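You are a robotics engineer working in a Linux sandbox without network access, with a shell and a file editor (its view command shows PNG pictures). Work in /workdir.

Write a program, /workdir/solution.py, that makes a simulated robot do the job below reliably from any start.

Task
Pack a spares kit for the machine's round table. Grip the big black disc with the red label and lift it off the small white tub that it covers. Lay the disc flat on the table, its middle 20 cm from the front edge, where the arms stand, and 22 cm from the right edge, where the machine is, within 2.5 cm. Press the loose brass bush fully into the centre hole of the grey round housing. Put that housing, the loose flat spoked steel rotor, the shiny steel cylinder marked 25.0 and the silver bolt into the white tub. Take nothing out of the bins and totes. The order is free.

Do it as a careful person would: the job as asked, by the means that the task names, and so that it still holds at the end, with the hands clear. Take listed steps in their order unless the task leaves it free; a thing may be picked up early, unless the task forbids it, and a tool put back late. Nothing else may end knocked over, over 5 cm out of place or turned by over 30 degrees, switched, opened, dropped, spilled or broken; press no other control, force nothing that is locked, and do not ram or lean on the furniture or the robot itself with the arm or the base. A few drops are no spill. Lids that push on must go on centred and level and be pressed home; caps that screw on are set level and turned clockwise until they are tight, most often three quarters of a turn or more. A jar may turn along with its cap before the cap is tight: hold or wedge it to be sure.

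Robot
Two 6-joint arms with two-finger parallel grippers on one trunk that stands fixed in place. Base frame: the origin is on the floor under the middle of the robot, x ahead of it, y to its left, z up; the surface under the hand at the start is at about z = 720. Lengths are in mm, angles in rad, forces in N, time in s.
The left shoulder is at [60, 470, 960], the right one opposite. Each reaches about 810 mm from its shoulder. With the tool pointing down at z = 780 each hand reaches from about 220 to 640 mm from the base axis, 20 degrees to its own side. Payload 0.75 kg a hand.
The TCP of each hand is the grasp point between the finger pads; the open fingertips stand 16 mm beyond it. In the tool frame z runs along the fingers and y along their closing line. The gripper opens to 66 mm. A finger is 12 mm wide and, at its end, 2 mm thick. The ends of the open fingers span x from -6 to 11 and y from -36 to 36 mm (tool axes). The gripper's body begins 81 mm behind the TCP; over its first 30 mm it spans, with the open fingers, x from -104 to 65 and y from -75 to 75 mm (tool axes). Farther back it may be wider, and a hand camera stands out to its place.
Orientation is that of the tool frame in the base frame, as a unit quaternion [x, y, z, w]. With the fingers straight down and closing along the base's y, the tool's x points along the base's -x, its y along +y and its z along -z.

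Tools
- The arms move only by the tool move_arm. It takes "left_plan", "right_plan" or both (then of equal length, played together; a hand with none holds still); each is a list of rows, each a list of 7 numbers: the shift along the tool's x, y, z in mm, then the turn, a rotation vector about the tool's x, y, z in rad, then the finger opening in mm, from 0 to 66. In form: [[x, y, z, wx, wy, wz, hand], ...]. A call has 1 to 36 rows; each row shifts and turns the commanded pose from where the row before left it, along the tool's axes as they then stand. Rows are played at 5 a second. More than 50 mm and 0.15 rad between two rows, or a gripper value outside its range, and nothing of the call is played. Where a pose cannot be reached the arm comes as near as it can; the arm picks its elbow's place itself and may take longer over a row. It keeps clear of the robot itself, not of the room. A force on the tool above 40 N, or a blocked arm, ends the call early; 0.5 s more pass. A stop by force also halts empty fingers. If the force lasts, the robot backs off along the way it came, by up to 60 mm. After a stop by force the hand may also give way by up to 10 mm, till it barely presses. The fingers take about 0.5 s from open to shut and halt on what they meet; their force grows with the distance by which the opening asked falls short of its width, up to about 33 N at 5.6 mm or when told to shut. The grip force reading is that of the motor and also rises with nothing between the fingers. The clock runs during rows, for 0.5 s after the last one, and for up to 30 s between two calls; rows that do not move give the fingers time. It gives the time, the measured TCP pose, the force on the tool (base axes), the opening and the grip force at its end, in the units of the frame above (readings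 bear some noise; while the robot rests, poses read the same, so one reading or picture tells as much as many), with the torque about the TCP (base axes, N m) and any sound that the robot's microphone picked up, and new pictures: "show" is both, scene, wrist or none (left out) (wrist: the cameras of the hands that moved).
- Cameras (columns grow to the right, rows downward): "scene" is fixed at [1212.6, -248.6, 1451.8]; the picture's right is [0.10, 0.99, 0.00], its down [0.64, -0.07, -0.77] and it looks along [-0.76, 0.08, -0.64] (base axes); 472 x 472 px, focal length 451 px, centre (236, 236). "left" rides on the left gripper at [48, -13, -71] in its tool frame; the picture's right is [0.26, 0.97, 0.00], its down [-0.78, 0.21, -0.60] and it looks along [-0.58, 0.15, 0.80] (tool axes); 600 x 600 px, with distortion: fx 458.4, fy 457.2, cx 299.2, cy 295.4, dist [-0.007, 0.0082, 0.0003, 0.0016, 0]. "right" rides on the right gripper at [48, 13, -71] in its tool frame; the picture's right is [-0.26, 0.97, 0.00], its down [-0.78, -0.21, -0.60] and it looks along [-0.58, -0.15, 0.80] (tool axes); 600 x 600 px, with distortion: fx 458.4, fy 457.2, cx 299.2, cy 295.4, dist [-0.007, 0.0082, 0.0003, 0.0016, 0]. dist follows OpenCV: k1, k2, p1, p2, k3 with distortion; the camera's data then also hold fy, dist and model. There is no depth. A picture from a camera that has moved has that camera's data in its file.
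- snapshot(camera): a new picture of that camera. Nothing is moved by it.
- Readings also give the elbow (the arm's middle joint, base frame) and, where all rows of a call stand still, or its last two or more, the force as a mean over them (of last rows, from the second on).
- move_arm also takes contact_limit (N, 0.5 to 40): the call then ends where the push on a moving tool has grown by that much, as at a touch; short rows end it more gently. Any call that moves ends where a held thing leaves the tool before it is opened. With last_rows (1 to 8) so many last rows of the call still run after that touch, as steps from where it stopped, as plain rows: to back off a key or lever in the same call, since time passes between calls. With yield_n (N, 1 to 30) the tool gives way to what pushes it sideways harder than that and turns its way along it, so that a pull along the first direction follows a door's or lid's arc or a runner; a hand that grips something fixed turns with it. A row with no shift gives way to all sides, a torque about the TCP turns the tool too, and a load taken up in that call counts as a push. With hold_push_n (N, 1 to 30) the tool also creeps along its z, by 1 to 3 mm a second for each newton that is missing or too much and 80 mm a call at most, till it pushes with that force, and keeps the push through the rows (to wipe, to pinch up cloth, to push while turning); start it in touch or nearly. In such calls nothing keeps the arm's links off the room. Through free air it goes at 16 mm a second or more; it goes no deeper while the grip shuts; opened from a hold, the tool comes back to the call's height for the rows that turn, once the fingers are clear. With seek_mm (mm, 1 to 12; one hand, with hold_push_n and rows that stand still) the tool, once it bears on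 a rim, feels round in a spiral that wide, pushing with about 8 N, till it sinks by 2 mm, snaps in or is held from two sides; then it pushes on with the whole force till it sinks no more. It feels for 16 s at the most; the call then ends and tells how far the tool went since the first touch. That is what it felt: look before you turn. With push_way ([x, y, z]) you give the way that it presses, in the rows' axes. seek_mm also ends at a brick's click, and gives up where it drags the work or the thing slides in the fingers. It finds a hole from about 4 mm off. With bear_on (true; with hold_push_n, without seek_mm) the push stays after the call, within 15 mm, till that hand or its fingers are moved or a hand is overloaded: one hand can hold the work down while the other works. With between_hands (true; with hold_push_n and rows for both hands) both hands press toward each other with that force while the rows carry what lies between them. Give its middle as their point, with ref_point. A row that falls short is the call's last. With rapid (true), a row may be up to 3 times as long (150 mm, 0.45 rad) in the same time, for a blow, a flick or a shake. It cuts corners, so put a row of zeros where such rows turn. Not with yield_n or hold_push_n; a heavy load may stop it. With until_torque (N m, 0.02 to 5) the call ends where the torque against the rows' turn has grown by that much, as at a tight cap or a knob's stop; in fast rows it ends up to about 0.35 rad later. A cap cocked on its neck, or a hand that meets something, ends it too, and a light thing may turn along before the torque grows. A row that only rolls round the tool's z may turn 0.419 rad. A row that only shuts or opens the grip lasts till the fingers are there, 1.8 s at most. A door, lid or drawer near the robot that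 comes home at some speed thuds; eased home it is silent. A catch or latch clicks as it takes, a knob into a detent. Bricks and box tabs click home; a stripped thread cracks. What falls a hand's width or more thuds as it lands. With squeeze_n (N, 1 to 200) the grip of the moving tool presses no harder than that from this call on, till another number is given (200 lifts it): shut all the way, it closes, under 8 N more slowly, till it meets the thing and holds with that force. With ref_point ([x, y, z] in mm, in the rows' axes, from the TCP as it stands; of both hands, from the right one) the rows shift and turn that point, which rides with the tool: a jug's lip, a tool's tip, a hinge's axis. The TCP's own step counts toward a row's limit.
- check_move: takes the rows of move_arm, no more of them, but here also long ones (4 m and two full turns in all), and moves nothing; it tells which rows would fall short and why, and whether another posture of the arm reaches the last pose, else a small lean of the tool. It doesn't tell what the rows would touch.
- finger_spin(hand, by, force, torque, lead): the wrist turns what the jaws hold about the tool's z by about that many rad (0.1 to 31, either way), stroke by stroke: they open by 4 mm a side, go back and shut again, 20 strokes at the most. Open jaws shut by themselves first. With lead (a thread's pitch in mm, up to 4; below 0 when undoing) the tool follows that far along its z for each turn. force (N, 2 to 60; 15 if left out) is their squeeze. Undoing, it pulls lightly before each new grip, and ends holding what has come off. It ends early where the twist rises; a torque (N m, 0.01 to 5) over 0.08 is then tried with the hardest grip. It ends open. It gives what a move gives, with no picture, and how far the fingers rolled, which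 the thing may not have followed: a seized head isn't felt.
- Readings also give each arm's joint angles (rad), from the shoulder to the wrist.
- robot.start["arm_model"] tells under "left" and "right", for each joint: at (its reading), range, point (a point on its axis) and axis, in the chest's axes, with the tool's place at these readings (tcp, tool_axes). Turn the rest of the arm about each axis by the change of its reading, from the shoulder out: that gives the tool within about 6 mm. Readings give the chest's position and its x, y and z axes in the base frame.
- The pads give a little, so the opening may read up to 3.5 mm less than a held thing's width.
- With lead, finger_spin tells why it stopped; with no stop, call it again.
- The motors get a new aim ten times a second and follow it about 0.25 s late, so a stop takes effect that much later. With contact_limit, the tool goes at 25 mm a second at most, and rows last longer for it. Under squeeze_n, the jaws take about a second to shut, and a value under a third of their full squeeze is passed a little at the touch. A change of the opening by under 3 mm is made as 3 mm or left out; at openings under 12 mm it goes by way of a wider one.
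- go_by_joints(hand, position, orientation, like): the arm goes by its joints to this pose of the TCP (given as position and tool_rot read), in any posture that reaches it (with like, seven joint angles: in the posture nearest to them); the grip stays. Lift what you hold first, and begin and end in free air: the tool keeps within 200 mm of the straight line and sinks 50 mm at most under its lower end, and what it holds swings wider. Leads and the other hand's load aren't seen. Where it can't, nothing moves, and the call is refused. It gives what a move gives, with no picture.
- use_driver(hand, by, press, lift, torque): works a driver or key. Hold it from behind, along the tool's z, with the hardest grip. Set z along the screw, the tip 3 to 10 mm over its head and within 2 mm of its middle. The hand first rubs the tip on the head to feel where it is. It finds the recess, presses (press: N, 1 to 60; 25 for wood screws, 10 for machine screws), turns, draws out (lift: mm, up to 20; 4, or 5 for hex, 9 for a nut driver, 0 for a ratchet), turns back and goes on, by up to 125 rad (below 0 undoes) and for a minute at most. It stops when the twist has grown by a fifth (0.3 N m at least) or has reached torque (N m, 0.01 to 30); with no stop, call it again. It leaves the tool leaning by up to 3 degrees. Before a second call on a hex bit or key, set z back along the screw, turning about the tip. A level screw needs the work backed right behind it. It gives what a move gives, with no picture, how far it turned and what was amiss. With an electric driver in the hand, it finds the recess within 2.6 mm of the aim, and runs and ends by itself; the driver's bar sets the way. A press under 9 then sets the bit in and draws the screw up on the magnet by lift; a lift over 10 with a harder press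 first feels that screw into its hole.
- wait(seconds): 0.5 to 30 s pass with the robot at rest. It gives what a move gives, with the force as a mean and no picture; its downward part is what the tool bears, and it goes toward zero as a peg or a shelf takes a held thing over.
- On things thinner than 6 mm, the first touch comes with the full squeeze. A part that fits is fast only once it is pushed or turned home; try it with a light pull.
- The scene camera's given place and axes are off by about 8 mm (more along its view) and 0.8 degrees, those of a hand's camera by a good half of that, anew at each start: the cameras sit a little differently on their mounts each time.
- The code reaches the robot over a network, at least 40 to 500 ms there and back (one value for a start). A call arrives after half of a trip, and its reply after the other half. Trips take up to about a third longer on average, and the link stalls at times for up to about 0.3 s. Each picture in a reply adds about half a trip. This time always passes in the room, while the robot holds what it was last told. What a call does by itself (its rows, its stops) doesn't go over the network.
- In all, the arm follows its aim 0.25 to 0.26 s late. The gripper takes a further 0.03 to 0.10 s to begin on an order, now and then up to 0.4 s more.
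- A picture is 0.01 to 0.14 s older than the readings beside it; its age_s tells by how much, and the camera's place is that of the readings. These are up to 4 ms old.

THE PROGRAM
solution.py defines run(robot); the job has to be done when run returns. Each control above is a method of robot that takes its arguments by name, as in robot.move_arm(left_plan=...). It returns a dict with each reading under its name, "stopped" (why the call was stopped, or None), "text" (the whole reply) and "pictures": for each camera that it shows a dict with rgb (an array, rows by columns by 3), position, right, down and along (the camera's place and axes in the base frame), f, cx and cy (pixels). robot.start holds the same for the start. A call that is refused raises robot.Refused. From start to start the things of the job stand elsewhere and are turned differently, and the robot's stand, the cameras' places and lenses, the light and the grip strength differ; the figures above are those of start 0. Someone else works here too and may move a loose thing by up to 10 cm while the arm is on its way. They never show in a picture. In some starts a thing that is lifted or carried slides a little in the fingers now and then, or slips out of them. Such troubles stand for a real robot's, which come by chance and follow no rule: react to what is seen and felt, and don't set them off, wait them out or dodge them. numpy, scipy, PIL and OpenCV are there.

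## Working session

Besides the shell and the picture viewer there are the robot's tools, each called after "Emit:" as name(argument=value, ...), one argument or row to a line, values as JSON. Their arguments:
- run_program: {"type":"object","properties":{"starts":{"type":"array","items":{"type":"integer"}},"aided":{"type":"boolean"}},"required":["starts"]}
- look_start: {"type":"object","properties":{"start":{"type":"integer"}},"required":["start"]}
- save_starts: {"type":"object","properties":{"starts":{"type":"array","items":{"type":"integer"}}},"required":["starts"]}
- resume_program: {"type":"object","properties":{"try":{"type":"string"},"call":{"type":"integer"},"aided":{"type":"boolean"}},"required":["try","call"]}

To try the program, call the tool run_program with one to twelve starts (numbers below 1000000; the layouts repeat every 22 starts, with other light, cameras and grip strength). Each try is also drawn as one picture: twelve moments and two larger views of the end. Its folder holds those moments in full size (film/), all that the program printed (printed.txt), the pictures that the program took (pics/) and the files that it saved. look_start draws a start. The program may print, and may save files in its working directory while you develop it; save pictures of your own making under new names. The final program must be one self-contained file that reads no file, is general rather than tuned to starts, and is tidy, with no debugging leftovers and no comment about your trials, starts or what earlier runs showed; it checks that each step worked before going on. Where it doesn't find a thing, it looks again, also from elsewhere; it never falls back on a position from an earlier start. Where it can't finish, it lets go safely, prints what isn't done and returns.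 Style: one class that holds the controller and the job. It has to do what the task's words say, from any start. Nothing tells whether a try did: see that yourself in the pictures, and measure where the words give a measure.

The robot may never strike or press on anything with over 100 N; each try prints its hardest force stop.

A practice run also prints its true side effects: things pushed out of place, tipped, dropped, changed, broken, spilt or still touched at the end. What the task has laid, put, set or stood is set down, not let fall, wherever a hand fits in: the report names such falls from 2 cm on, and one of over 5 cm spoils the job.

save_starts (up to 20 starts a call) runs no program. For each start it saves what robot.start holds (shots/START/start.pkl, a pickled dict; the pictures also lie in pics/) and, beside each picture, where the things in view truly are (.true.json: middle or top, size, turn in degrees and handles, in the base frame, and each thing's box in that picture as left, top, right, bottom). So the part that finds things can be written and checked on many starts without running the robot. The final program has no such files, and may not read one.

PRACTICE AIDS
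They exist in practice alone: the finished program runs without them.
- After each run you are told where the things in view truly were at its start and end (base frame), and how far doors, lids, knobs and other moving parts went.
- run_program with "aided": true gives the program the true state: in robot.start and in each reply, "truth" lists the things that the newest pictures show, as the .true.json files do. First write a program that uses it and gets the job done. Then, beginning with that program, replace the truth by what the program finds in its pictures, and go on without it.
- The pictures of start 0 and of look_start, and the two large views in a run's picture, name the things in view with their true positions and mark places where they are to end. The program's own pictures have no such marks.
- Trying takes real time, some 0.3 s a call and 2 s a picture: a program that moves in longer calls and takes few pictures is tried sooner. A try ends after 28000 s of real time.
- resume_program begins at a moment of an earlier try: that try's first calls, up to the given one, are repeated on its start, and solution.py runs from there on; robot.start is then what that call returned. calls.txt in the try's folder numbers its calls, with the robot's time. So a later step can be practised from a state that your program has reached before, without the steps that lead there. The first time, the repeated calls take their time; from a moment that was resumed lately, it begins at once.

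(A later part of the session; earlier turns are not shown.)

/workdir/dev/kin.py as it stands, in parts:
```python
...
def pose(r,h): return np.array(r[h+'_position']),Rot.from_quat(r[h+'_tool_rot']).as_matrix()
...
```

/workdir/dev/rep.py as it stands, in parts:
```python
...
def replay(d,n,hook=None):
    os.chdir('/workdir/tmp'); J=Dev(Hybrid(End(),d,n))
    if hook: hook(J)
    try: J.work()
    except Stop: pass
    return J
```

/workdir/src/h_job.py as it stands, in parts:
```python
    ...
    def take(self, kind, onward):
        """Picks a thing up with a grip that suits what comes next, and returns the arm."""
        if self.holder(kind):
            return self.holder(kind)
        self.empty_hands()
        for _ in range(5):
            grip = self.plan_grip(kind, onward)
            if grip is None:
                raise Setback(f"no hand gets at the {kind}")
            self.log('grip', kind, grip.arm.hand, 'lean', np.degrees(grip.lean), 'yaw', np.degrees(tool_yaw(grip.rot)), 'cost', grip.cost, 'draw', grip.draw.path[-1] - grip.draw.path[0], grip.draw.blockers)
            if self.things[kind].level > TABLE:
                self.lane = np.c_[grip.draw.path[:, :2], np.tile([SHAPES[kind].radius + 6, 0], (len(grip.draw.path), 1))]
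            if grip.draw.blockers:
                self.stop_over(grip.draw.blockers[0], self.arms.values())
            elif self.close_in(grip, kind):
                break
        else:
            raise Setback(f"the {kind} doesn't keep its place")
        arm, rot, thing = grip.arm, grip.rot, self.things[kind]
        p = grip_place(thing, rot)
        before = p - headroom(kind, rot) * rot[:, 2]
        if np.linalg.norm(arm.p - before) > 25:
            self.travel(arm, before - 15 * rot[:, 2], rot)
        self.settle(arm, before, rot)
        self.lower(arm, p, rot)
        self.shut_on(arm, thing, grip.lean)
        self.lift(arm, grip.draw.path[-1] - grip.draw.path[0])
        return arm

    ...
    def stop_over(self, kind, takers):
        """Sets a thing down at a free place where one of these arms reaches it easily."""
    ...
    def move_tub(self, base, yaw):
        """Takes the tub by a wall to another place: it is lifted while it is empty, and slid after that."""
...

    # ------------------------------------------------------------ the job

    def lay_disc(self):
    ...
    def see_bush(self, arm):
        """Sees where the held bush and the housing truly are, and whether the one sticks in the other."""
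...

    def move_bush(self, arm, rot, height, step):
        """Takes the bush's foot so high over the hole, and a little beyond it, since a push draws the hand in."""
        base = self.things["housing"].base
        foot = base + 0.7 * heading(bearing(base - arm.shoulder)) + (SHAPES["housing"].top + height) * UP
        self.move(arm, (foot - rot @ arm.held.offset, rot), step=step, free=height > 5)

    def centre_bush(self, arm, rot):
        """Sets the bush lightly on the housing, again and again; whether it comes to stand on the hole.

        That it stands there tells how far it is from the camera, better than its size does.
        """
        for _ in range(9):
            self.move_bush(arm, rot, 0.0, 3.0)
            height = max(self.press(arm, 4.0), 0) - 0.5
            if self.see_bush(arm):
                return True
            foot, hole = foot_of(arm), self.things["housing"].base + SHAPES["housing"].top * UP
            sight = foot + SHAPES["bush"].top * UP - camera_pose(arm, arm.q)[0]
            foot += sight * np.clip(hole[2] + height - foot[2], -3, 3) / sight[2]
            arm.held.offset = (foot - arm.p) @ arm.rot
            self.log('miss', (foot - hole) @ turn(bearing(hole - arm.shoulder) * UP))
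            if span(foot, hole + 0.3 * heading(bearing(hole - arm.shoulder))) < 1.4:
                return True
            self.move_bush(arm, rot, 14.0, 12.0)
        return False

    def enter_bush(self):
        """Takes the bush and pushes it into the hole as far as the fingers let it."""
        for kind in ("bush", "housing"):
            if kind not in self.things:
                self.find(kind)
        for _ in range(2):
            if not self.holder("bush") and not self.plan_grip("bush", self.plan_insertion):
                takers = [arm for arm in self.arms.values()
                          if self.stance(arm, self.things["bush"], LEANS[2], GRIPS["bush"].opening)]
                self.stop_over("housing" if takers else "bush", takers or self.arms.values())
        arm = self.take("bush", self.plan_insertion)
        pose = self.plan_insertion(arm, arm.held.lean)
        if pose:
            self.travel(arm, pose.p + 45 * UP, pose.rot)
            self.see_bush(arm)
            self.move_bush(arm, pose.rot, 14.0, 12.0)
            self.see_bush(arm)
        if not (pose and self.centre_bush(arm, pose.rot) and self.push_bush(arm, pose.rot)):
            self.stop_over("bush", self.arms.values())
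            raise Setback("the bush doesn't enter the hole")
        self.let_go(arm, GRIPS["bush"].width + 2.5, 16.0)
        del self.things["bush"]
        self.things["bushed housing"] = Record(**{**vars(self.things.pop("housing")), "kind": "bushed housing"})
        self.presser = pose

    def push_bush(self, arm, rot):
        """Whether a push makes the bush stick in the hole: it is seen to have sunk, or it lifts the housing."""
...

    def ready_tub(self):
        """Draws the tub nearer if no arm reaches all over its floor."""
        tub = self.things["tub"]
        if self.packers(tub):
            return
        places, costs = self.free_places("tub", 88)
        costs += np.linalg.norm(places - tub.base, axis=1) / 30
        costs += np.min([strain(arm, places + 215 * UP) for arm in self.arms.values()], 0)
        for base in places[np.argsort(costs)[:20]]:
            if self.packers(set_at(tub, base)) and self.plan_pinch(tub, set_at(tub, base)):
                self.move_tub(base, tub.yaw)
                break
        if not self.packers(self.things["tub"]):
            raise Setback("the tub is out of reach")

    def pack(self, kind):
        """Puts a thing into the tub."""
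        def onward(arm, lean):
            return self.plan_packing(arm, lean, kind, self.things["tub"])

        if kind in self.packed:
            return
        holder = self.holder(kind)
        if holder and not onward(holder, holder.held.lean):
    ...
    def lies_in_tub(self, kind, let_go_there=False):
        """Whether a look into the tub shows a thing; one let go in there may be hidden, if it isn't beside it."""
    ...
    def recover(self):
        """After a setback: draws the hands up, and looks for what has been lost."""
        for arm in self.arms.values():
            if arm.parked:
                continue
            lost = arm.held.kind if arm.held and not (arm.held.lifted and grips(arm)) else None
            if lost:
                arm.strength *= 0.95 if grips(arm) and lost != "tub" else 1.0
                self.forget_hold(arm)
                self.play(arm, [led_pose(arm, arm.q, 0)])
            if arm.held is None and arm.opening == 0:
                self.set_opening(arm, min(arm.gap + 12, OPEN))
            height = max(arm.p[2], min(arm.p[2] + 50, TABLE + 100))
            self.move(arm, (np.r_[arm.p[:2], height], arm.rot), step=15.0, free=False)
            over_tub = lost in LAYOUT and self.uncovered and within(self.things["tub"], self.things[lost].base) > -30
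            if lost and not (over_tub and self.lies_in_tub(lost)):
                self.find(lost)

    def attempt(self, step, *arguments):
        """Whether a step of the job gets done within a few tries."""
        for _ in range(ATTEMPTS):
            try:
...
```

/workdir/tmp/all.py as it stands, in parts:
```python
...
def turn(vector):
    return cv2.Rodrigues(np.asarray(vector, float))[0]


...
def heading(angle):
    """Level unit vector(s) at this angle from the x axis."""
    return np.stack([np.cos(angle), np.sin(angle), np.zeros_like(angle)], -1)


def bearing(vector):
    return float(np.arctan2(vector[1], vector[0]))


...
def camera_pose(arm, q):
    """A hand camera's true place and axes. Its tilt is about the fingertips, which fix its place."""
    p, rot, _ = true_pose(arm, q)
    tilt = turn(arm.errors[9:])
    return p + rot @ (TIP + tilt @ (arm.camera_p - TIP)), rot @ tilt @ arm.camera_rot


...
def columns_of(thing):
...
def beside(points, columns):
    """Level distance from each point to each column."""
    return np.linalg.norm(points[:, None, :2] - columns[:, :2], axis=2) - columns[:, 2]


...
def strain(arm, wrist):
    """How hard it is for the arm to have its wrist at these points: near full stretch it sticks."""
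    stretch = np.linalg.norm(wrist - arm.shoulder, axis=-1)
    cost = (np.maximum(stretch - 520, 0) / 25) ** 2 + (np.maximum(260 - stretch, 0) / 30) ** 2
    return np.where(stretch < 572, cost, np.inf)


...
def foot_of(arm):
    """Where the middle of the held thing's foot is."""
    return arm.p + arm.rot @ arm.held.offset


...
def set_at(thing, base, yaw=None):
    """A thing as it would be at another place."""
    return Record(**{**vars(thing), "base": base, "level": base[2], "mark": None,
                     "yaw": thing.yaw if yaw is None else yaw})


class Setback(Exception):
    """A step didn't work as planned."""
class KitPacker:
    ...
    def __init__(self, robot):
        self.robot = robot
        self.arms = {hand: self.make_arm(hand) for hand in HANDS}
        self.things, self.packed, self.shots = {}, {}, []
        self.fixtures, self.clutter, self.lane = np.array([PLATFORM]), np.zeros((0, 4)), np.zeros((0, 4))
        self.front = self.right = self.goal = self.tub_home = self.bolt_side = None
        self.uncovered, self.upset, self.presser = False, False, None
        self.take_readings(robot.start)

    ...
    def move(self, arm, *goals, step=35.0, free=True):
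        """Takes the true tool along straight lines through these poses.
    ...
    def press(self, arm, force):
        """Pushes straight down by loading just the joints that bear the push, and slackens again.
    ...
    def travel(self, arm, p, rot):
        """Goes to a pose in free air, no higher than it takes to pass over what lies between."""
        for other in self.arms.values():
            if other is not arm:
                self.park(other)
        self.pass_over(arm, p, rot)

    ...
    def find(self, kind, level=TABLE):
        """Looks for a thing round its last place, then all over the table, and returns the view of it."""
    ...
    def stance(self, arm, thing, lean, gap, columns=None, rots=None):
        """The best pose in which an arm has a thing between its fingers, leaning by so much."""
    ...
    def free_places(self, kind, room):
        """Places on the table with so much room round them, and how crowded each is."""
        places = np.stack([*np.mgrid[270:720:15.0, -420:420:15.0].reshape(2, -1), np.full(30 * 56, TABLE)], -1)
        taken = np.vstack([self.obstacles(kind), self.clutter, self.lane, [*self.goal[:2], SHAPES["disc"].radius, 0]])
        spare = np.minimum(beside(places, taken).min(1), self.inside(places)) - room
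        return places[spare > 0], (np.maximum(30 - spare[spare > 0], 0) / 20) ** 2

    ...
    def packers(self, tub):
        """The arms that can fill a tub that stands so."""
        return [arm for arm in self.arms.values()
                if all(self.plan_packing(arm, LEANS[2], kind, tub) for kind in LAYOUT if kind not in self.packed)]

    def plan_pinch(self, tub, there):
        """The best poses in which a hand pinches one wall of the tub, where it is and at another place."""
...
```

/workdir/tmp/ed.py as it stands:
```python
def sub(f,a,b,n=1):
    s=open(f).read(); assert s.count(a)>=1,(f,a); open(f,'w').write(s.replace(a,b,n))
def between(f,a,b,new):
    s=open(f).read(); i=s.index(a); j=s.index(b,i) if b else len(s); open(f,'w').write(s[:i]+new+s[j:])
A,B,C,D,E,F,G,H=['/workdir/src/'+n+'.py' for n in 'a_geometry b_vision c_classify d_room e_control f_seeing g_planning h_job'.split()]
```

```bash
cd /workdir; awk -F'[][]' '$2>=53 && $2<=102' runs/030_start17/out.txt | grep -v -- "->" | sed 's/yaw -*0 fit/fit/; s/truth (\[/T[/; s/  */ /g' | cut -c1-130; echo; awk -F'[][]' '$2>=57 && $2<=72' runs/030_start18/out.txt | grep -v -- "->" | sed 's/yaw -*0 fit/fit/; s/truth (\[/T[/; s/  */ /g' | cut -c1-130;  echo; awk -F'[][]' '$2>=74 && $2<=84' runs/030_start21/out.txt | grep -v -- "->" | sed 's/yaw -*0 fit/fit/; s/truth (\[/T[/; s/  */ /g' | cut -c1-130
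```

```text
[53] mv l t 141.3 to [422. 156. 759.] err [-0.3 0.4 -0.6] D 480 F [-1.5, 3.9, -2.7] gap 19.2 bush 
[54] mv l t 146.8 to [272. 98. 806.] err [-0. -0.3 -1.7] D 430 F [3.2, -3.9, -2.7] gap 19.2 bush 
[55] see bush [270.4 99.4 778.2] fit 0.89 view 0.79 T[261.0, 102.0, 783.0], 777.0, -79.0, 0)
[55] see housing [268.7 97. 722.2] fit 0.92 view 0.72 T[260.0, 100.0, 735.0], 720.0, 147.0, 0)
[55] rel [ 1.1 2.7 57.8]
[56] mv l t 149.5 to [271. 97. 782.] err [-0.2 1. -1.2] D 429 F [-1.4, 3.1, -3.6] gap 19.2 bush 
[57] see bush [269.5 99.3 754.5] fit 0.78 view 0.79 T[260.0, 100.0, 760.0], 754.0, -79.0, 0)
[57] see housing [268.4 99.1 722.2] fit 0.80 view 0.54 T[260.0, 100.0, 735.0], 720.0, 147.0, 0)
[57] rel [ 0.5 0.3 33.7]
[58] mv l t 152.8 to [270. 98. 769.] err [-0.8 -0.3 1. ] D 427 F [1.0, -2.9, -0.5] gap 19.2 bush 
[59] press 4.0 [268.6 99.2 768.4] [-0.3, 0.7, 7.4]
[61] see bush [267.6 100.1 741.7] fit 0.75 view 0.78 T[258.0, 101.0, 748.0], 742.0, -80.0, 0)
[61] see housing [268.4 99.7 721.6] fit 0.77 view 0.51 T[260.0, 100.0, 735.0], 720.0, 147.0, 0)
[61] rel [-1.2 0.5 21. ]
[61] miss [-1.2 -1. -0.5]
[62] mv l t 159.2 to [270. 98. 783.] err [-0.6 0.9 0.6] D 427 F [-2.5, 3.7, -3.3] gap 19.2 bush 
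[63] mv l t 162.4 to [270. 98. 769.] err [-0.7 -0.2 1.1] D 427 F [-1.2, 2.0, -0.8] gap 19.2 bush 
[64] press 4.0 [268.6 99.8 768. ] [1.0, -2.2, 10.3]
[66] see bush [267.6 100.6 741.3] fit 0.77 view 0.78 T[258.0, 101.0, 748.0], 742.0, -79.0, 0)
[66] see housing [268.8 99.7 721.2] fit 0.87 view 0.50 T[260.0, 100.0, 735.0], 720.0, 147.0, 0)
[66] rel [-1.5 1. 20.8]
[66] miss [-1.9 -1.1 -0.5]
[67] mv l t 168.8 to [271. 98. 782.] err [-0.3 0.6 0.3] D 428 F [3.5, -4.2, -1.0] gap 19.2 bush 
[68] mv l t 172.0 to [271. 98. 768.] err [-1.2 1.3 0.3] D 426 F [-4.6, 7.8, -2.4] gap 19.2 bush 
[69] press 4.0 [268.9 100.9 767.6] [1.9, -2.6, 9.3]
[71] see bush [267.8 101.8 741.3] fit 0.77 view 0.78 T[258.0, 102.0, 748.0], 742.0, -79.0, 0)
[71] see housing [268.7 99.9 721. ] fit 0.76 view 0.50 T[260.0, 100.0, 735.0], 720.0, 147.0, 0)
[71] rel [-1.2 2. 20.9]
[71] miss [-2.6 -0.3 -0.5]
[72] mv l t 178.4 to [271. 98. 782.] err [ 0.8 -0.8 0.4] D 429 F [2.7, -4.9, -4.8] gap 19.2 bush 
[73] mv l t 181.7 to [271. 98. 768.] err [-0.2 0.6 1.1] D 427 F [0.6, -3.3, -1.8] gap 19.2 bush 
[74] press 4.0 [269.6 100.7 767.8] [0.1, 0.9, 8.2]
[76] see bush [268.4 101.8 741.5] fit 0.75 view 0.78 T[259.0, 102.0, 748.0], 742.0, -79.0, 0)
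[76] see housing [268.9 99.9 721.1] fit 0.78 view 0.51 T[260.0, 100.0, 735.0], 720.0, 147.0, 0)
[76] rel [-0.8 2. 21.1]
[76] miss [-2.3 0.1 -0.5]
[77] mv l t 188.1 to [271. 98. 782.] err [-0.1 2.2 0.4] D 426 F [3.1, -3.8, -2.2] gap 19.2 bush 
[78] mv l t 191.3 to [271. 98. 768.] err [ 0.3 -0.2 2. ] D 427 F [3.9, -6.1, -2.0] gap 19.2 bush 
[79] press 4.0 [268.8 101.8 768.1] [-3.1, 4.1, 3.2]
[81] see bush [267. 103.4 741.4] fit 0.79 view 0.78 T[257.0, 104.0, 749.0], 742.0, -79.0, 1)
[81] see housing [269. 100. 720.7] fit 0.79 view 0.48 T[260.0, 100.0, 735.0], 720.0, 147.0, 0)
[81] rel [-2.2 3.5 21.2]
[81] miss [-4.3 -0.3 -0.5]
[82] mv l t 197.7 to [271. 98. 782.] err [ 0.5 -0.5 0.7] D 429 F [6.4, -9.4, -2.0] gap 19.2 bush 
[83] mv l t 200.9 to [271. 98. 768.] err [-0.7 1.6 0.8] D 426 F [1.3, -2.2, -2.5] gap 19.2 bush 
[84] press 4.0 [268.9 101.9 767.5] [-0.1, -1.9, 7.7]
[86] see bush [267.7 103.2 741.2] fit 0.77 view 0.78 T[258.0, 103.0, 748.0], 742.0, -79.0, 0)
[86] see housing [268.7 100.3 720.9] fit 0.84 view 0.51 T[260.0, 100.0, 735.0], 720.0, 147.0, 0)
[86] rel [-1.2 2.9 20.9]
[86] miss [-3.4 0.1 -0.5]
[87] mv l t 207.3 to [271. 99. 782.] err [ 0.1 0. -0.2] D 428 F [3.5, -6.0, -3.5] gap 19.2 bush 
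[88] mv l t 210.3 to [271. 99. 768.] err [-1. 1.2 1.2] D 426 F [-1.7, 2.2, -3.3] gap 19.2 bush 
[89] press 4.0 [268. 102.8 767.5] [2.7, -4.8, 6.9]
[91] see bush [266.8 103.9 741.3] fit 0.79 view 0.78 T[257.0, 104.0, 749.0], 742.0, -79.0, 1)
[91] see housing [268.7 100.3 721. ] fit 0.75 view 0.48 T[260.0, 100.0, 735.0], 720.0, 147.0, 0)
[91] rel [-2.2 3.6 21. ]
[91] miss [-4.5 -0.4 -0.4]
[92] mv l t 216.7 to [271. 99. 782.] err [-0.2 1.8 0.8] D 426 F [0.5, -0.7, -3.1] gap 19.2 bush 
[93] mv l t 219.9 to [271. 99. 768.] err [ 0.9 -1.9 3.6] D 428 F [3.8, -5.4, -1.3] gap 19.2 bush 
[94] press 4.0 [269.7 100.6 769.1] [1.7, -2.3, 4.6]
[96] see bush [268.3 101.7 742.8] fit 0.81 view 0.78 T[259.0, 102.0, 750.0], 744.0, -79.0, 0)
[96] see housing [268.7 100.2 720.8] fit 0.77 view 0.52 T[260.0, 100.0, 735.0], 720.0, 147.0, 0)
[96] rel [-0.6 1.5 22.5]
[96] miss [-1.3 0.6 -0.5]
[97] mv l t 226.4 to [270. 99. 783.] err [0.1 1.2 0.1] D 427 F [-0.4, 1.2, -5.1] gap 19.2 bush 
[98] mv l t 229.6 to [270. 99. 769.] err [-1. 1.2 2.5] D 425 F [-2.6, 4.5, -1.5] gap 19.2 bush 
[99] press 4.0 [266.8 102.7 769.9] [1.1, -3.3, 3.6]
[101] see bush [265.8 104.5 742.7] fit 0.81 view 0.78 T[255.0, 105.0, 751.0], 745.0, -79.0, 1)
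[101] see housing [268.9 100.4 720.4] fit 0.79 view 0.48 T[260.0, 100.0, 735.0], 720.0, 147.0, 0)
[101] rel [-3.3 4.1 22.6]
[101] miss [-4.8 -0.4 -0.5]
[102] mv l t 236.0 to [269. 99. 784.] err [-0.2 0.6 1.1] D 426 F [0.7, -0.5, -3.2] gap 19.2 bush 
[102] stopover bush [420. 165. 720.]

[57] see bush [270.3 45.6 754.7] fit 0.75 view 0.78 T[271.0, 44.0, 762.0], 755.0, -69.0, 0)
[57] see housing [270.1 46.6 720.6] fit 0.80 view 0.57 T[271.0, 45.0, 735.0], 720.0, 178.0, 0)
[57] rel [ 0. -0.9 34.5]
[58] mv l t 147.1 to [273. 44. 767.] err [-1.1 1.2 -0.7] D 476 F [-1.9, 3.4, -2.2] gap 19.4 bush 
[59] press 4.0 [272.1 45.2 766.1] [1.9, -3.5, 9.6]
[61] see bush [269.1 47.8 740.9] fit 0.68 view 0.78 T[269.0, 47.0, 749.0], 742.0, -69.0, 1)
[61] see housing [269.8 46. 720.6] fit 0.81 view 0.54 T[271.0, 44.0, 735.0], 720.0, 178.0, 0)
[61] rel [-0.9 1.8 20.7]
[61] miss [-2.5 -0.6 -0.1]
[62] mv l t 153.6 to [273. 43. 781.] err [-0.6 0.1 -0.4] D 478 F [1.2, -5.3, -2.3] gap 19.4 bush 
[63] mv l t 156.6 to [273. 43. 767.] err [-0.1 -0.3 -0.3] D 478 F [-1.8, 2.7, -3.0] gap 19.4 bush 
[64] press 4.0 [273.2 43.2 766. ] [0.1, 2.6, 9.8]
[66] see bush [270.5 44.8 741. ] fit 0.72 view 0.78 T[271.0, 43.0, 749.0], 742.0, -69.0, 1)
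[66] see housing [270.5 45.1 720.4] fit 0.81 view 0.56 T[272.0, 43.0, 735.0], 720.0, 178.0, 0)
[66] rel [-0.1 -0.3 20.9]
[66] miss [-0.2 -0.7 -0.1]
[67] press 16.0 [272.7 43.7 765.7] [-0.4, -1.7, 17.6]
[69] see bush [270.7 45.8 740.2] fit 0.68 view 0.78 T[271.0, 44.0, 748.0], 741.0, -69.0, 2)
[69] see housing [270.5 45.9 720.4] fit 0.80 view 0.57 T[271.0, 44.0, 735.0], 720.0, 178.0, 0)
[69] rel [ 0.1 -0. 20.1]
[70] mv l t 167.6 to [273. 43. 779.] err [-0.2 1. -0.3] D 477 F [-2.1, 2.0, -2.2] gap 19.4 bush 
[71] see bush [270.7 46.3 752.5] fit 0.83 view 0.78 T[270.0, 44.0, 761.0], 754.0, -70.0, 2)
[71] see housing [270.5 46. 720.4] fit 0.77 view 0.56 T[272.0, 44.0, 735.0], 720.0, 178.0, 0)
[71] rel [ 0.1 0.4 32.3]
[71] stopover bush [330. 90. 720.]
[72] mv l t 171.8 to [331. 88. 766.] err [-0. 0.2 0.5] D 469 F [-2.9, 3.8, -2.1] gap 19.4 bush 

[74] see bush [442.3 19.3 755.9] fit 0.91 view 0.78 T[437.0, 17.0, 763.0], 757.0, -96.0, 1)
[74] see housing [442.1 19.9 719.4] fit 0.82 view 0.68 T[437.0, 17.0, 735.0], 720.0, 41.0, 0)
[74] rel [ 0.4 -0.7 36.1]
[75] mv l t 188.6 to [442. 20. 768.] err [-1.3 0.2 -0.3] D 555 F [-11.1, 11.9, -1.7] gap 19.1 bush 
[76] press 4.0 [440.6 20. 766.9] [7.4, -7.7, 8.8]
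[78] see bush [441.1 20.3 741.2] fit 0.75 view 0.76 T[436.0, 18.0, 749.0], 742.0, -96.0, 1)
[78] see housing [442.1 20.3 719.6] fit 0.92 view 0.46 T[437.0, 17.0, 735.0], 720.0, 41.0, 0)
[78] rel [-1. -0.1 21.4]
[78] miss [-0.8 -0.9 -0.3]
[79] press 16.0 [440.1 21.7 766.7] [1.4, 0.1, 17.1]
[81] see bush [439.8 21.7 742. ] fit 0.81 view 0.76 T[435.0, 19.0, 748.0], 742.0, -96.0, 2)
[81] see housing [441.5 21.1 719.6] fit 0.87 view 0.45 T[436.0, 18.0, 735.0], 720.0, 41.0, 0)
[81] rel [-1.6 0.6 22.1]
[82] mv l t 199.8 to [442. 20. 778.] err [ 1.1 -0.3 1.9] D 555 F [3.1, -2.9, -1.6] gap 19.1 bush 
[83] see bush [444.1 19.4 753.3] fit 0.91 view 0.79 T[438.0, 17.0, 761.0], 754.0, -96.0, 1)
[83] see housing [441.8 20.8 719.7] fit 0.78 view 0.69 T[436.0, 18.0, 735.0], 720.0, 41.0, 0)
[83] rel [ 2.4 -1.5 33.4]
[83] stopover bush [465. 120. 720.]
[84] mv l t 204.5 to [464. 120. 766.] err [-0.4 -1. 0.6] D 499 F [-4.9, 4.0, -1.5] gap 19.1 bush 
```

```bash
cd /workdir; for d in runs/0[12]*_* runs/030*; do f=$d/out.txt; [ -f $f ] && grep -B3 "left the tool\|not between" $f | grep -v "^--" | grep " mv \|SETBACK" | awk -v d=$(basename $d) '/ mv /{m=$0} /SETBACK/{n=split(m,a," "); print d, $1, a[5], a[n-1], a[n], substr($0,index($0,"SETBACK")+8,50)}'; done; ls -d runs/02[5-9]_* runs/030_* | wc -l
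```

```text
025_start8 [179] 437.3 47.2 cylinder the right arm was stopped in row 14 (right hand): 
025_start8 [197] 464.9 gap 65.9 the right arm was stopped in row 6 (right hand): t
025_start8 [256] 588.9 52.6 rotor the right arm was stopped in row 12 (right hand): 
027_start6 [219] 489.9 bushed housing the right arm was stopped in row 10 (right hand): 
028_start6 [149] 351.3 bushed housing the left arm was stopped in row 7 (left hand): the
028_start6 [203] 473.2 52.2 rotor the right arm was stopped in row 21 (right hand): 
029_start15 [194] 440.2 52.0 rotor the right arm was stopped in row 6 (right hand): t
029_start16 [87] 197.5 gap 27.9 the bolt is not between the fingers
030_start19 [93] 216.3 8.5 bolt the right arm was stopped in row 10 (right hand): 
030_start19 [131] 301.1 47.3 cylinder the right arm was stopped in row 10 (right hand): 
030_start21 [201] 458.6 gap 65.9 the right arm was stopped in row 8 (right hand): t
27
```

```bash
cd /workdir; cat > tmp/e6.py <<'EOF'
import sys; sys.path.insert(0,'/workdir/tmp')
from ed import *
between(H,'    def move_bush(self','    def enter_bush(self','''    def move_bush(self, arm, rot, height, step):
        """Takes the bush's foot so high over the hole, aiming off by as much as a push draws the hand aside."""
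        foot = self.things["housing"].base + arm.held.aim + (SHAPES["housing"].top + height) * UP
        self.move(arm, (foot - rot @ arm.held.offset, rot), step=step, free=height > 5)

    def centre_bush(self, arm, rot):
        """Sets the bush lightly on the housing, again and again; whether it comes to stand on the hole.

        That it stands there tells how far it is from the camera, better than its size does.
        """
        outward = heading(bearing(arm.p - arm.shoulder))
        for _ in range(6):
            self.move_bush(arm, rot, 0.0, 3.0)
            height = max(self.press(arm, 4.0), 0) - 0.5
            if self.see_bush(arm):
                return True
            foot, hole = foot_of(arm), self.things["housing"].base + SHAPES["housing"].top * UP
            sight = foot + SHAPES["bush"].top * UP - camera_pose(arm, arm.q)[0]
            foot += sight * np.clip(hole[2] + height - foot[2], -3, 3) / sight[2]
            arm.held.offset = (foot - arm.p) @ arm.rot
            self.log('miss', (foot - hole) @ turn(bearing(hole - arm.shoulder) * UP), 'aim', arm.held.aim)
            miss = (foot - hole - 0.3 * outward) * [1, 1, 0]
            if np.linalg.norm(miss) < 1.3:
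                return True
            arm.held.aim = np.clip(arm.held.aim - 0.45 * miss, -4, 4)
            self.move_bush(arm, rot, 14.0, 12.0)
        return False

''')
sub(H,'''        if pose:
            self.travel(arm, pose.p + 45 * UP, pose.rot)
''','''        if pose:
            arm.held.aim = 0.9 * heading(bearing(pose.p - arm.shoulder))
            self.travel(arm, pose.p + 45 * UP, pose.rot)
''')
sub(H,'if not (pose and self.centre_bush(arm, pose.rot) and self.push_bush(arm, pose.rot)):','if not (pose and any(self.centre_bush(arm, pose.rot) and self.push_bush(arm, pose.rot) for _ in range(2))):')
sub(H,'''            if grip is None:
                raise Setback(f"no hand gets at the {kind}")''','''            if grip is None:
                self.beyond_grip = kind
                raise Setback(f"no hand gets at the {kind}")''')
between(H,'    def ready_tub(self','    def pack(self','''    def ready_tub(self):
        """Draws the tub nearer if no arm reaches all over its floor."""
        if not self.packers(self.things["tub"]):
            self.shift_tub()
        if not self.packers(self.things["tub"]):
            raise Setback("the tub is out of reach")

''')
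sub(H,'''    # ------------------------------------------------------------ the job
''','''    def shift_tub(self):
        """Moves the tub to a free place nearby where it can be filled."""
        tub = self.things["tub"]
        places, costs = self.free_places("tub", 88)
        costs += np.linalg.norm(places - tub.base, axis=1) / 30
        costs += np.min([strain(arm, places + 215 * UP) for arm in self.arms.values()], 0)
        for base in places[np.argsort(costs)[:30]]:
            if self.packers(set_at(tub, base)) and self.plan_pinch(tub, set_at(tub, base)):
                self.move_tub(base, tub.yaw)
                return

    def make_room(self, kind):
        """Moves the nearest neighbour away from a thing that the fingers don't get round."""
        self.find(kind)
        thing = self.things[kind]
        if any(self.stance(arm, thing, lean, GRIPS[kind].opening) for arm in self.arms.values() for lean in LEANS[:5]):
            return
        gaps = {other: beside(thing.base[None], columns_of(t)).min() for other, t in self.things.items()
                if other != kind and (self.uncovered or other not in ("disc", "tub"))}
        nearest = min(gaps, key=gaps.get, default=None)
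        self.log('make room', kind, gaps)
        if nearest and gaps[nearest] < 75:
            self.lane = np.array([[*thing.base[:2], 55, 0]])
            try:
                self.shift_tub() if nearest == "tub" else self.stop_over(nearest, self.arms.values())
            finally:
                self.lane = self.lane[:0]

    # ------------------------------------------------------------ the job
''')
sub(H,'''            if lost and not (over_tub and self.lies_in_tub(lost)):
                self.find(lost)
''','''            if lost and not (over_tub and self.lies_in_tub(lost)):
                self.find(lost)
        kind, self.beyond_grip = self.beyond_grip, None
        if kind in self.things:
            self.make_room(kind)
''')
sub(H,'"""After a setback: draws the hands up, and looks for what has been lost."""','"""After a setback: draws the hands up, looks for what has been lost, and makes room where it lacked."""')
sub(E,'self.uncovered, self.upset, self.presser = False, False, None','self.uncovered = self.upset = False\n        self.presser = self.beyond_grip = None')
EOF
python3 tmp/e6.py; python3 - <<'EOF'
s=open('/workdir/src/h_job.py').read()
a='''            try:
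                self.shift_tub() if nearest == "tub" else self.stop_over(nearest, self.arms.values())
            finally:
                self.lane = self.lane[:0]
'''
b='''            if nearest == "tub":
                self.shift_tub()
            else:
                self.stop_over(nearest, self.arms.values())
            self.lane = self.lane[:0]
'''
assert a in s; open('/workdir/src/h_job.py','w').write(s.replace(a,b))
EOF
cat dev/rep.py; cat runs/030_start19/calls.txt | sed -n 95,102p
```

```text
import sys; sys.path.insert(0,'/workdir/dev')
from off import *
import os,lib
class Stop(BaseException): pass
class End:
    class Refused(Exception): pass
    def __getattr__(s,n):
        def f(**kw): raise Stop()
        return f
def replay(d,n,hook=None):
    os.chdir('/workdir/tmp'); J=Dev(Hybrid(End(),d,n))
    if hook: hook(J)
    try: J.work()
    except Stop: pass
    return J
95 222.5 s move_arm
96 224.7 s move_arm
97 226.1 s move_arm
98 228.9 s move_arm
99 229.0 s snapshot
100 231.2 s move_arm
101 233.1 s move_arm
102 235.0 s move_arm
```

Emit:
run_program(
  starts=[19,17,0,3,8],
  aided=true,
)

```text
start 19: the program ran to its end; ended at 130 s after 46 calls; force stops 0; side effects: weigh tub was pushed out of place; picture: runs/031_start19/film.png
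truly, at the start (base frame, mm): disc middle [536.0, 0.0, 773.0], turned -90.0 degrees; stores table top [420.0, -50.0, 720.0], turned -90.0 degrees; tall housing middle [307.0, 126.0, 735.0], turned -161.0 degrees; rotor middle [466.0, 322.0, 726.0], turned -1.0 degrees; weighing tub middle [536.0, 0.0, 750.0], turned -90.0 degrees; setting master middle [478.0, 194.0, 732.0], turned 92.0 degrees; bolt middle [403.0, -136.0, 729.0], turned 58.0 degrees; brass bush middle [426.0, 160.0, 726.0], turned -90.0 degrees; parts scale tare button middle [390.0, 425.0, 739.0], slid to -0.0 (shut 0.0, open 2.0)
truly, at the end (base frame, mm): disc middle [422.0, -281.0, 748.0], turned -122.0 degrees; stores table top [420.0, -50.0, 720.0], turned -90.0 degrees; tall housing middle [307.0, 126.0, 735.0], turned -161.0 degrees; rotor middle [466.0, 322.0, 726.0], turned -1.0 degrees; weighing tub middle [389.0, -6.0, 750.0], turned -90.0 degrees; setting master middle [478.0, 194.0, 732.0], turned 92.0 degrees; bolt middle [403.0, -136.0, 729.0], turned 58.0 degrees; parts scale tare button middle [390.0, 425.0, 739.0], slid to -0.0 (shut 0.0, open 2.0); parts scale middle [476.0, 480.0, 729.0], turned -90.0 degrees; brass bush middle [426.0, 160.0, 726.0], turned -90.0 degrees; rotor middle [818.0, -90.0, 730.0], turned -65.0 degrees; bin middle [850.0, -90.0, 800.0], turned -90.0 degrees; batch card middle [320.0, 740.0, 720.0], turned -90.0 degrees; rotor middle [818.0, -30.0, 730.0], turned -90.0 degrees; ink pad middle [540.0, 690.0, 728.0], turned -90.0 degrees
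truly, parts that move: parts scale tare button slides from 0 (shut) to 2 (open) mm: -0 at the start, -0 to -0 on the way, -0 at the end
Setback: the right arm can't reach that far
Setback: the right arm can't reach that far
Setback: the right arm can't reach that far
Setback: the right arm can't reach that far
Setback: the right arm can't reach that far
Setback: the right arm can't reach that far
Setback: the right arm can't reach that far
Setback: the right arm can't reach that far
Setback: the right arm can't reach that far
Setback: the right arm can't reach that far
Setback: the right arm can't reach that far
Setback: the right arm can't reach that far
Setback: the right arm can't reach that far
Setback: the right arm can't reach that far
Setback: the right arm can't reach that far
Setback: the right arm can't reach that far
Setback: the right arm can't reach that far
Setback: the right arm can't reach that far
Setback: the right arm can't reach that far
Setback: the right arm can't reach that far
Setback: the right arm can't reach that far
Not done: laying the disc, pressing the bush home, packing the bolt, packing the cylinder, packing the bushed housing, packing the rotor, clearing the hands

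start 17: the program ran to its end; ended at 534 s after 220 calls; force stops 0; side effects: none; picture: runs/031_start17/film.png
truly, at the start (base frame, mm): disc middle [521.0, 0.0, 773.0], turned -90.0 degrees; stores table top [320.0, -50.0, 720.0], turned -90.0 degrees; tall housing middle [260.0, 100.0, 735.0], turned 147.0 degrees; rotor middle [402.0, 344.0, 726.0], turned 144.0 degrees; weighing tub middle [521.0, 0.0, 750.0], turned -90.0 degrees; setting master middle [489.0, 295.0, 732.0], turned -71.0 degrees; bolt middle [269.0, 3.0, 729.0], turned -136.0 degrees; parts scale tare button middle [375.0, 425.0, 739.0], slid to -0.0 (shut 0.0, open 2.0); parts scale middle [461.0, 480.0, 729.0], turned -90.0 degrees; brass bush middle [411.0, 160.0, 726.0], turned -90.0 degrees; machine cleaner bottle trigger middle [800.0, 439.0, 900.0], turned to -0.0 degrees (shut 0.0, open 20.0); machine cleaner bottle middle [800.0, 408.0, 832.0], turned -90.0 degrees; tote middle [785.0, 175.0, 815.0], turned -90.0 degrees; hand brush middle [720.0, 600.0, 759.0], turned -85.0 degrees
truly, at the end (base frame, mm): disc middle [323.0, -280.0, 748.0], turned -55.0 degrees; stores table top [320.0, -50.0, 720.0], turned -90.0 degrees; tall housing middle [545.0, -5.0, 739.0], turned 13.0 degrees; rotor middle [504.0, 3.0, 758.0], turned 149.0 degrees; weighing tub middle [521.0, -1.0, 750.0], turned -93.0 degrees; bolt middle [539.0, 32.0, 733.0], turned 178.0 degrees; parts scale tare button middle [375.0, 425.0, 739.0], slid to -0.0 (shut 0.0, open 2.0); parts scale middle [461.0, 480.0, 729.0], turned -90.0 degrees
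truly, parts that move: parts scale tare button slides from 0 (shut) to 2 (open) mm: -0 at the start, -0 to -0 on the way, -0 at the end; machine cleaner bottle trigger turns from 0 (shut) to 20 (open) degrees: -0 at the start, -0 to -0 on the way, -0 at the end
The kit is packed.

start 0: the program ran to its end; ended at 724 s after 322 calls; force stops 37, the hardest at 40 N; side effects: none; picture: runs/031_start0/film.png
truly, at the start (base frame, mm): disc middle [540.0, -162.0, 773.0], turned -90.0 degrees; tall housing middle [369.0, -25.0, 735.0], turned -38.0 degrees; rotor middle [528.0, 176.0, 726.0], turned -58.0 degrees; weighing tub middle [540.0, -162.0, 750.0], turned -90.0 degrees; setting master middle [475.0, 62.0, 732.0], turned -155.0 degrees; bolt middle [365.0, -327.0, 729.0], turned 2.0 degrees; brass bush middle [430.0, -2.0, 726.0], turned -90.0 degrees; parts scale tare button middle [394.0, 263.0, 739.0], slid to -0.0 (shut 0.0, open 2.0); parts scale middle [480.0, 318.0, 729.0], turned -90.0 degrees
truly, at the end (base frame, mm): disc middle [522.0, -380.0, 748.0], turned -112.0 degrees; stores table top [520.0, -150.0, 720.0], turned -90.0 degrees; tall housing middle [392.0, -256.0, 735.0], turned -53.0 degrees; rotor middle [528.0, 176.0, 726.0], turned -58.0 degrees; weighing tub middle [561.0, -151.0, 750.0], turned -70.0 degrees; setting master middle [475.0, 62.0, 732.0], turned -155.0 degrees; bolt middle [365.0, -327.0, 729.0], turned 2.0 degrees; parts scale tare button middle [394.0, 263.0, 739.0], slid to -0.0 (shut 0.0, open 2.0); brass bush middle [392.0, -256.0, 744.0], turned -103.0 degrees; parts scale middle [480.0, 318.0, 729.0], turned -90.0 degrees; batch card middle [420.0, 640.0, 720.0], turned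 -90.0 degrees; ink pad middle [640.0, 590.0, 728.0], turned -90.0 degrees
truly, parts that move: parts scale tare button slides from 0 (shut) to 2 (open) mm: -0 at the start, -0 to -0 on the way, -0 at the end
assed its limit at 40 N (the readings are from after the stop); the commanded pose is now the measured one
Setback: the right arm was stopped in row 5 (right hand): the force on the tool passed its limit at 40 N (the readings are from after the stop); the commanded pose is now the measured one
Setback: the right arm was stopped in row 5 (right hand): the force on the tool passed its limit at 40 N (the readings are from after the stop); the commanded pose is now the measured one
Setback: the right arm was stopped in row 5 (right hand): the force on the tool passed its limit at 40 N (the readings are from after the stop); the commanded pose is now the measured one
Setback: the right arm was stopped in row 5 (right hand): the force on the tool passed its limit at 40 N (the readings are from after the stop); the commanded pose is now the measured one
Setback: the right arm was stopped in row 5 (right hand): the force on the tool passed its limit at 40 N (the readings are from after the stop); the commanded pose is now the measured one
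Setback: the right arm was stopped in row 5 (right hand): the force on the tool passed its limit at 40 N (the readings are from after the stop); the commanded pose is now the measured one
Setback: the right arm was stopped in row 5 (right hand): the force on the tool passed its limit at 40 N (the readings are from after the stop); the commanded pose is now the measured one
Setback: the tub has been moved
Setback: the bush has met something on its way down
Setback: the bush has met something on its way down
Setback: the bush has met something on its way down
Setback: the right arm was stopped in row 5 (right hand): the force on the tool passed its limit at 40 N (the readings are from after the stop); the commanded pose is now the measured one
Setback: the right arm was stopped in row 6 (right hand): the force on the tool passed its limit at 40 N (the readings are from after the stop); the commanded pose is now the measured one
Setback: the right arm was stopped in row 6 (right hand): the force on the tool passed its limit at 40 N (the readings are from after the stop); the commanded pose is now the measured one
Setback: the right arm was stopped in row 6 (right hand): the force on the tool passed its limit at 40 N (the readings are from after the stop); the commanded pose is now the measured one
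Not done: laying the disc, pressing the bush home, packing the bolt, packing the cylinder, packing the bushed housing, packing the rotor

start 3: the program ran to its end; ended at 456 s after 198 calls; force stops 0; side effects: none; picture: runs/031_start3/film.png
truly, at the start (base frame, mm): disc middle [490.0, -139.0, 773.0], turned -90.0 degrees; tall housing middle [308.0, -26.0, 735.0], turned 72.0 degrees; rotor middle [468.0, 184.0, 726.0], turned 73.0 degrees; weighing tub middle [490.0, -139.0, 750.0], turned -90.0 degrees; setting master middle [473.0, 81.0, 732.0], turned -142.0 degrees; bolt middle [339.0, -165.0, 729.0], turned 160.0 degrees; brass bush middle [380.0, 21.0, 726.0], turned -90.0 degrees; parts scale tare button middle [344.0, 286.0, 739.0], slid to -0.0 (shut 0.0, open 2.0); parts scale middle [430.0, 341.0, 729.0], turned -90.0 degrees
truly, at the end (base frame, mm): disc middle [472.0, -329.0, 748.0], turned -116.0 degrees; stores table top [470.0, -100.0, 720.0], turned -90.0 degrees; tall housing middle [500.0, -153.0, 739.0], turned 7.0 degrees; rotor middle [460.0, -144.0, 758.0], turned -14.0 degrees; weighing tub middle [476.0, -148.0, 750.0], turned -92.0 degrees; setting master middle [453.0, -144.0, 736.0], turned 137.0 degrees; bolt middle [483.0, -110.0, 733.0], turned 178.0 degrees; parts scale tare button middle [344.0, 286.0, 739.0], slid to -0.0 (shut 0.0, open 2.0); parts scale middle [430.0, 341.0, 729.0], turned -90.0 degrees; brass bush middle [500.0, -153.0, 747.0], turned -169.0 degrees
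truly, parts that move: parts scale tare button slides from 0 (shut) to 2 (open) mm: -0 at the start, -0 to -0 on the way, -0 at the end
The kit is packed.

start 8: the program ran to its end; ended at 589 s after 269 calls; force stops 0; side effects: none; picture: runs/031_start8/film.png
truly, at the start (base frame, mm): disc middle [440.0, -90.0, 773.0], turned -90.0 degrees; tall housing middle [289.0, -19.0, 735.0], turned 138.0 degrees; rotor middle [348.0, 164.0, 726.0], turned 98.0 degrees; weighing tub middle [440.0, -90.0, 750.0], turned -90.0 degrees; setting master middle [469.0, 108.0, 732.0], turned 115.0 degrees; bolt middle [244.0, -104.0, 729.0], turned 123.0 degrees; brass bush middle [330.0, 70.0, 726.0], turned -90.0 degrees; parts scale tare button middle [294.0, 335.0, 739.0], slid to -0.0 (shut 0.0, open 2.0)
truly, at the end (base frame, mm): disc middle [417.0, -284.0, 748.0], turned -107.0 degrees; stores table top [420.0, -50.0, 720.0], turned -90.0 degrees; tall housing middle [456.0, -110.0, 739.0], turned 58.0 degrees; rotor middle [415.0, -104.0, 755.0], turned -7.0 degrees; weighing tub middle [432.0, -105.0, 750.0], turned -93.0 degrees; bolt middle [453.0, -71.0, 733.0], turned 0.0 degrees; parts scale tare button middle [294.0, 335.0, 739.0], slid to -0.0 (shut 0.0, open 2.0); parts scale middle [380.0, 390.0, 729.0], turned -90.0 degrees; brass bush middle [456.0, -110.0, 747.0], turned 171.0 degrees
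truly, parts that move: parts scale tare button slides from 0 (shut) to 2 (open) mm: -0 at the start, -0 to -0 on the way, -0 at the end
Setback: the right arm was stopped in row 14 (right hand): the held thing left the tool; the commanded pose is now the measured one
Setback: the right arm was stopped in row 6 (right hand): the held thing left the tool; the commanded pose is now the measured one
The kit is packed.
```

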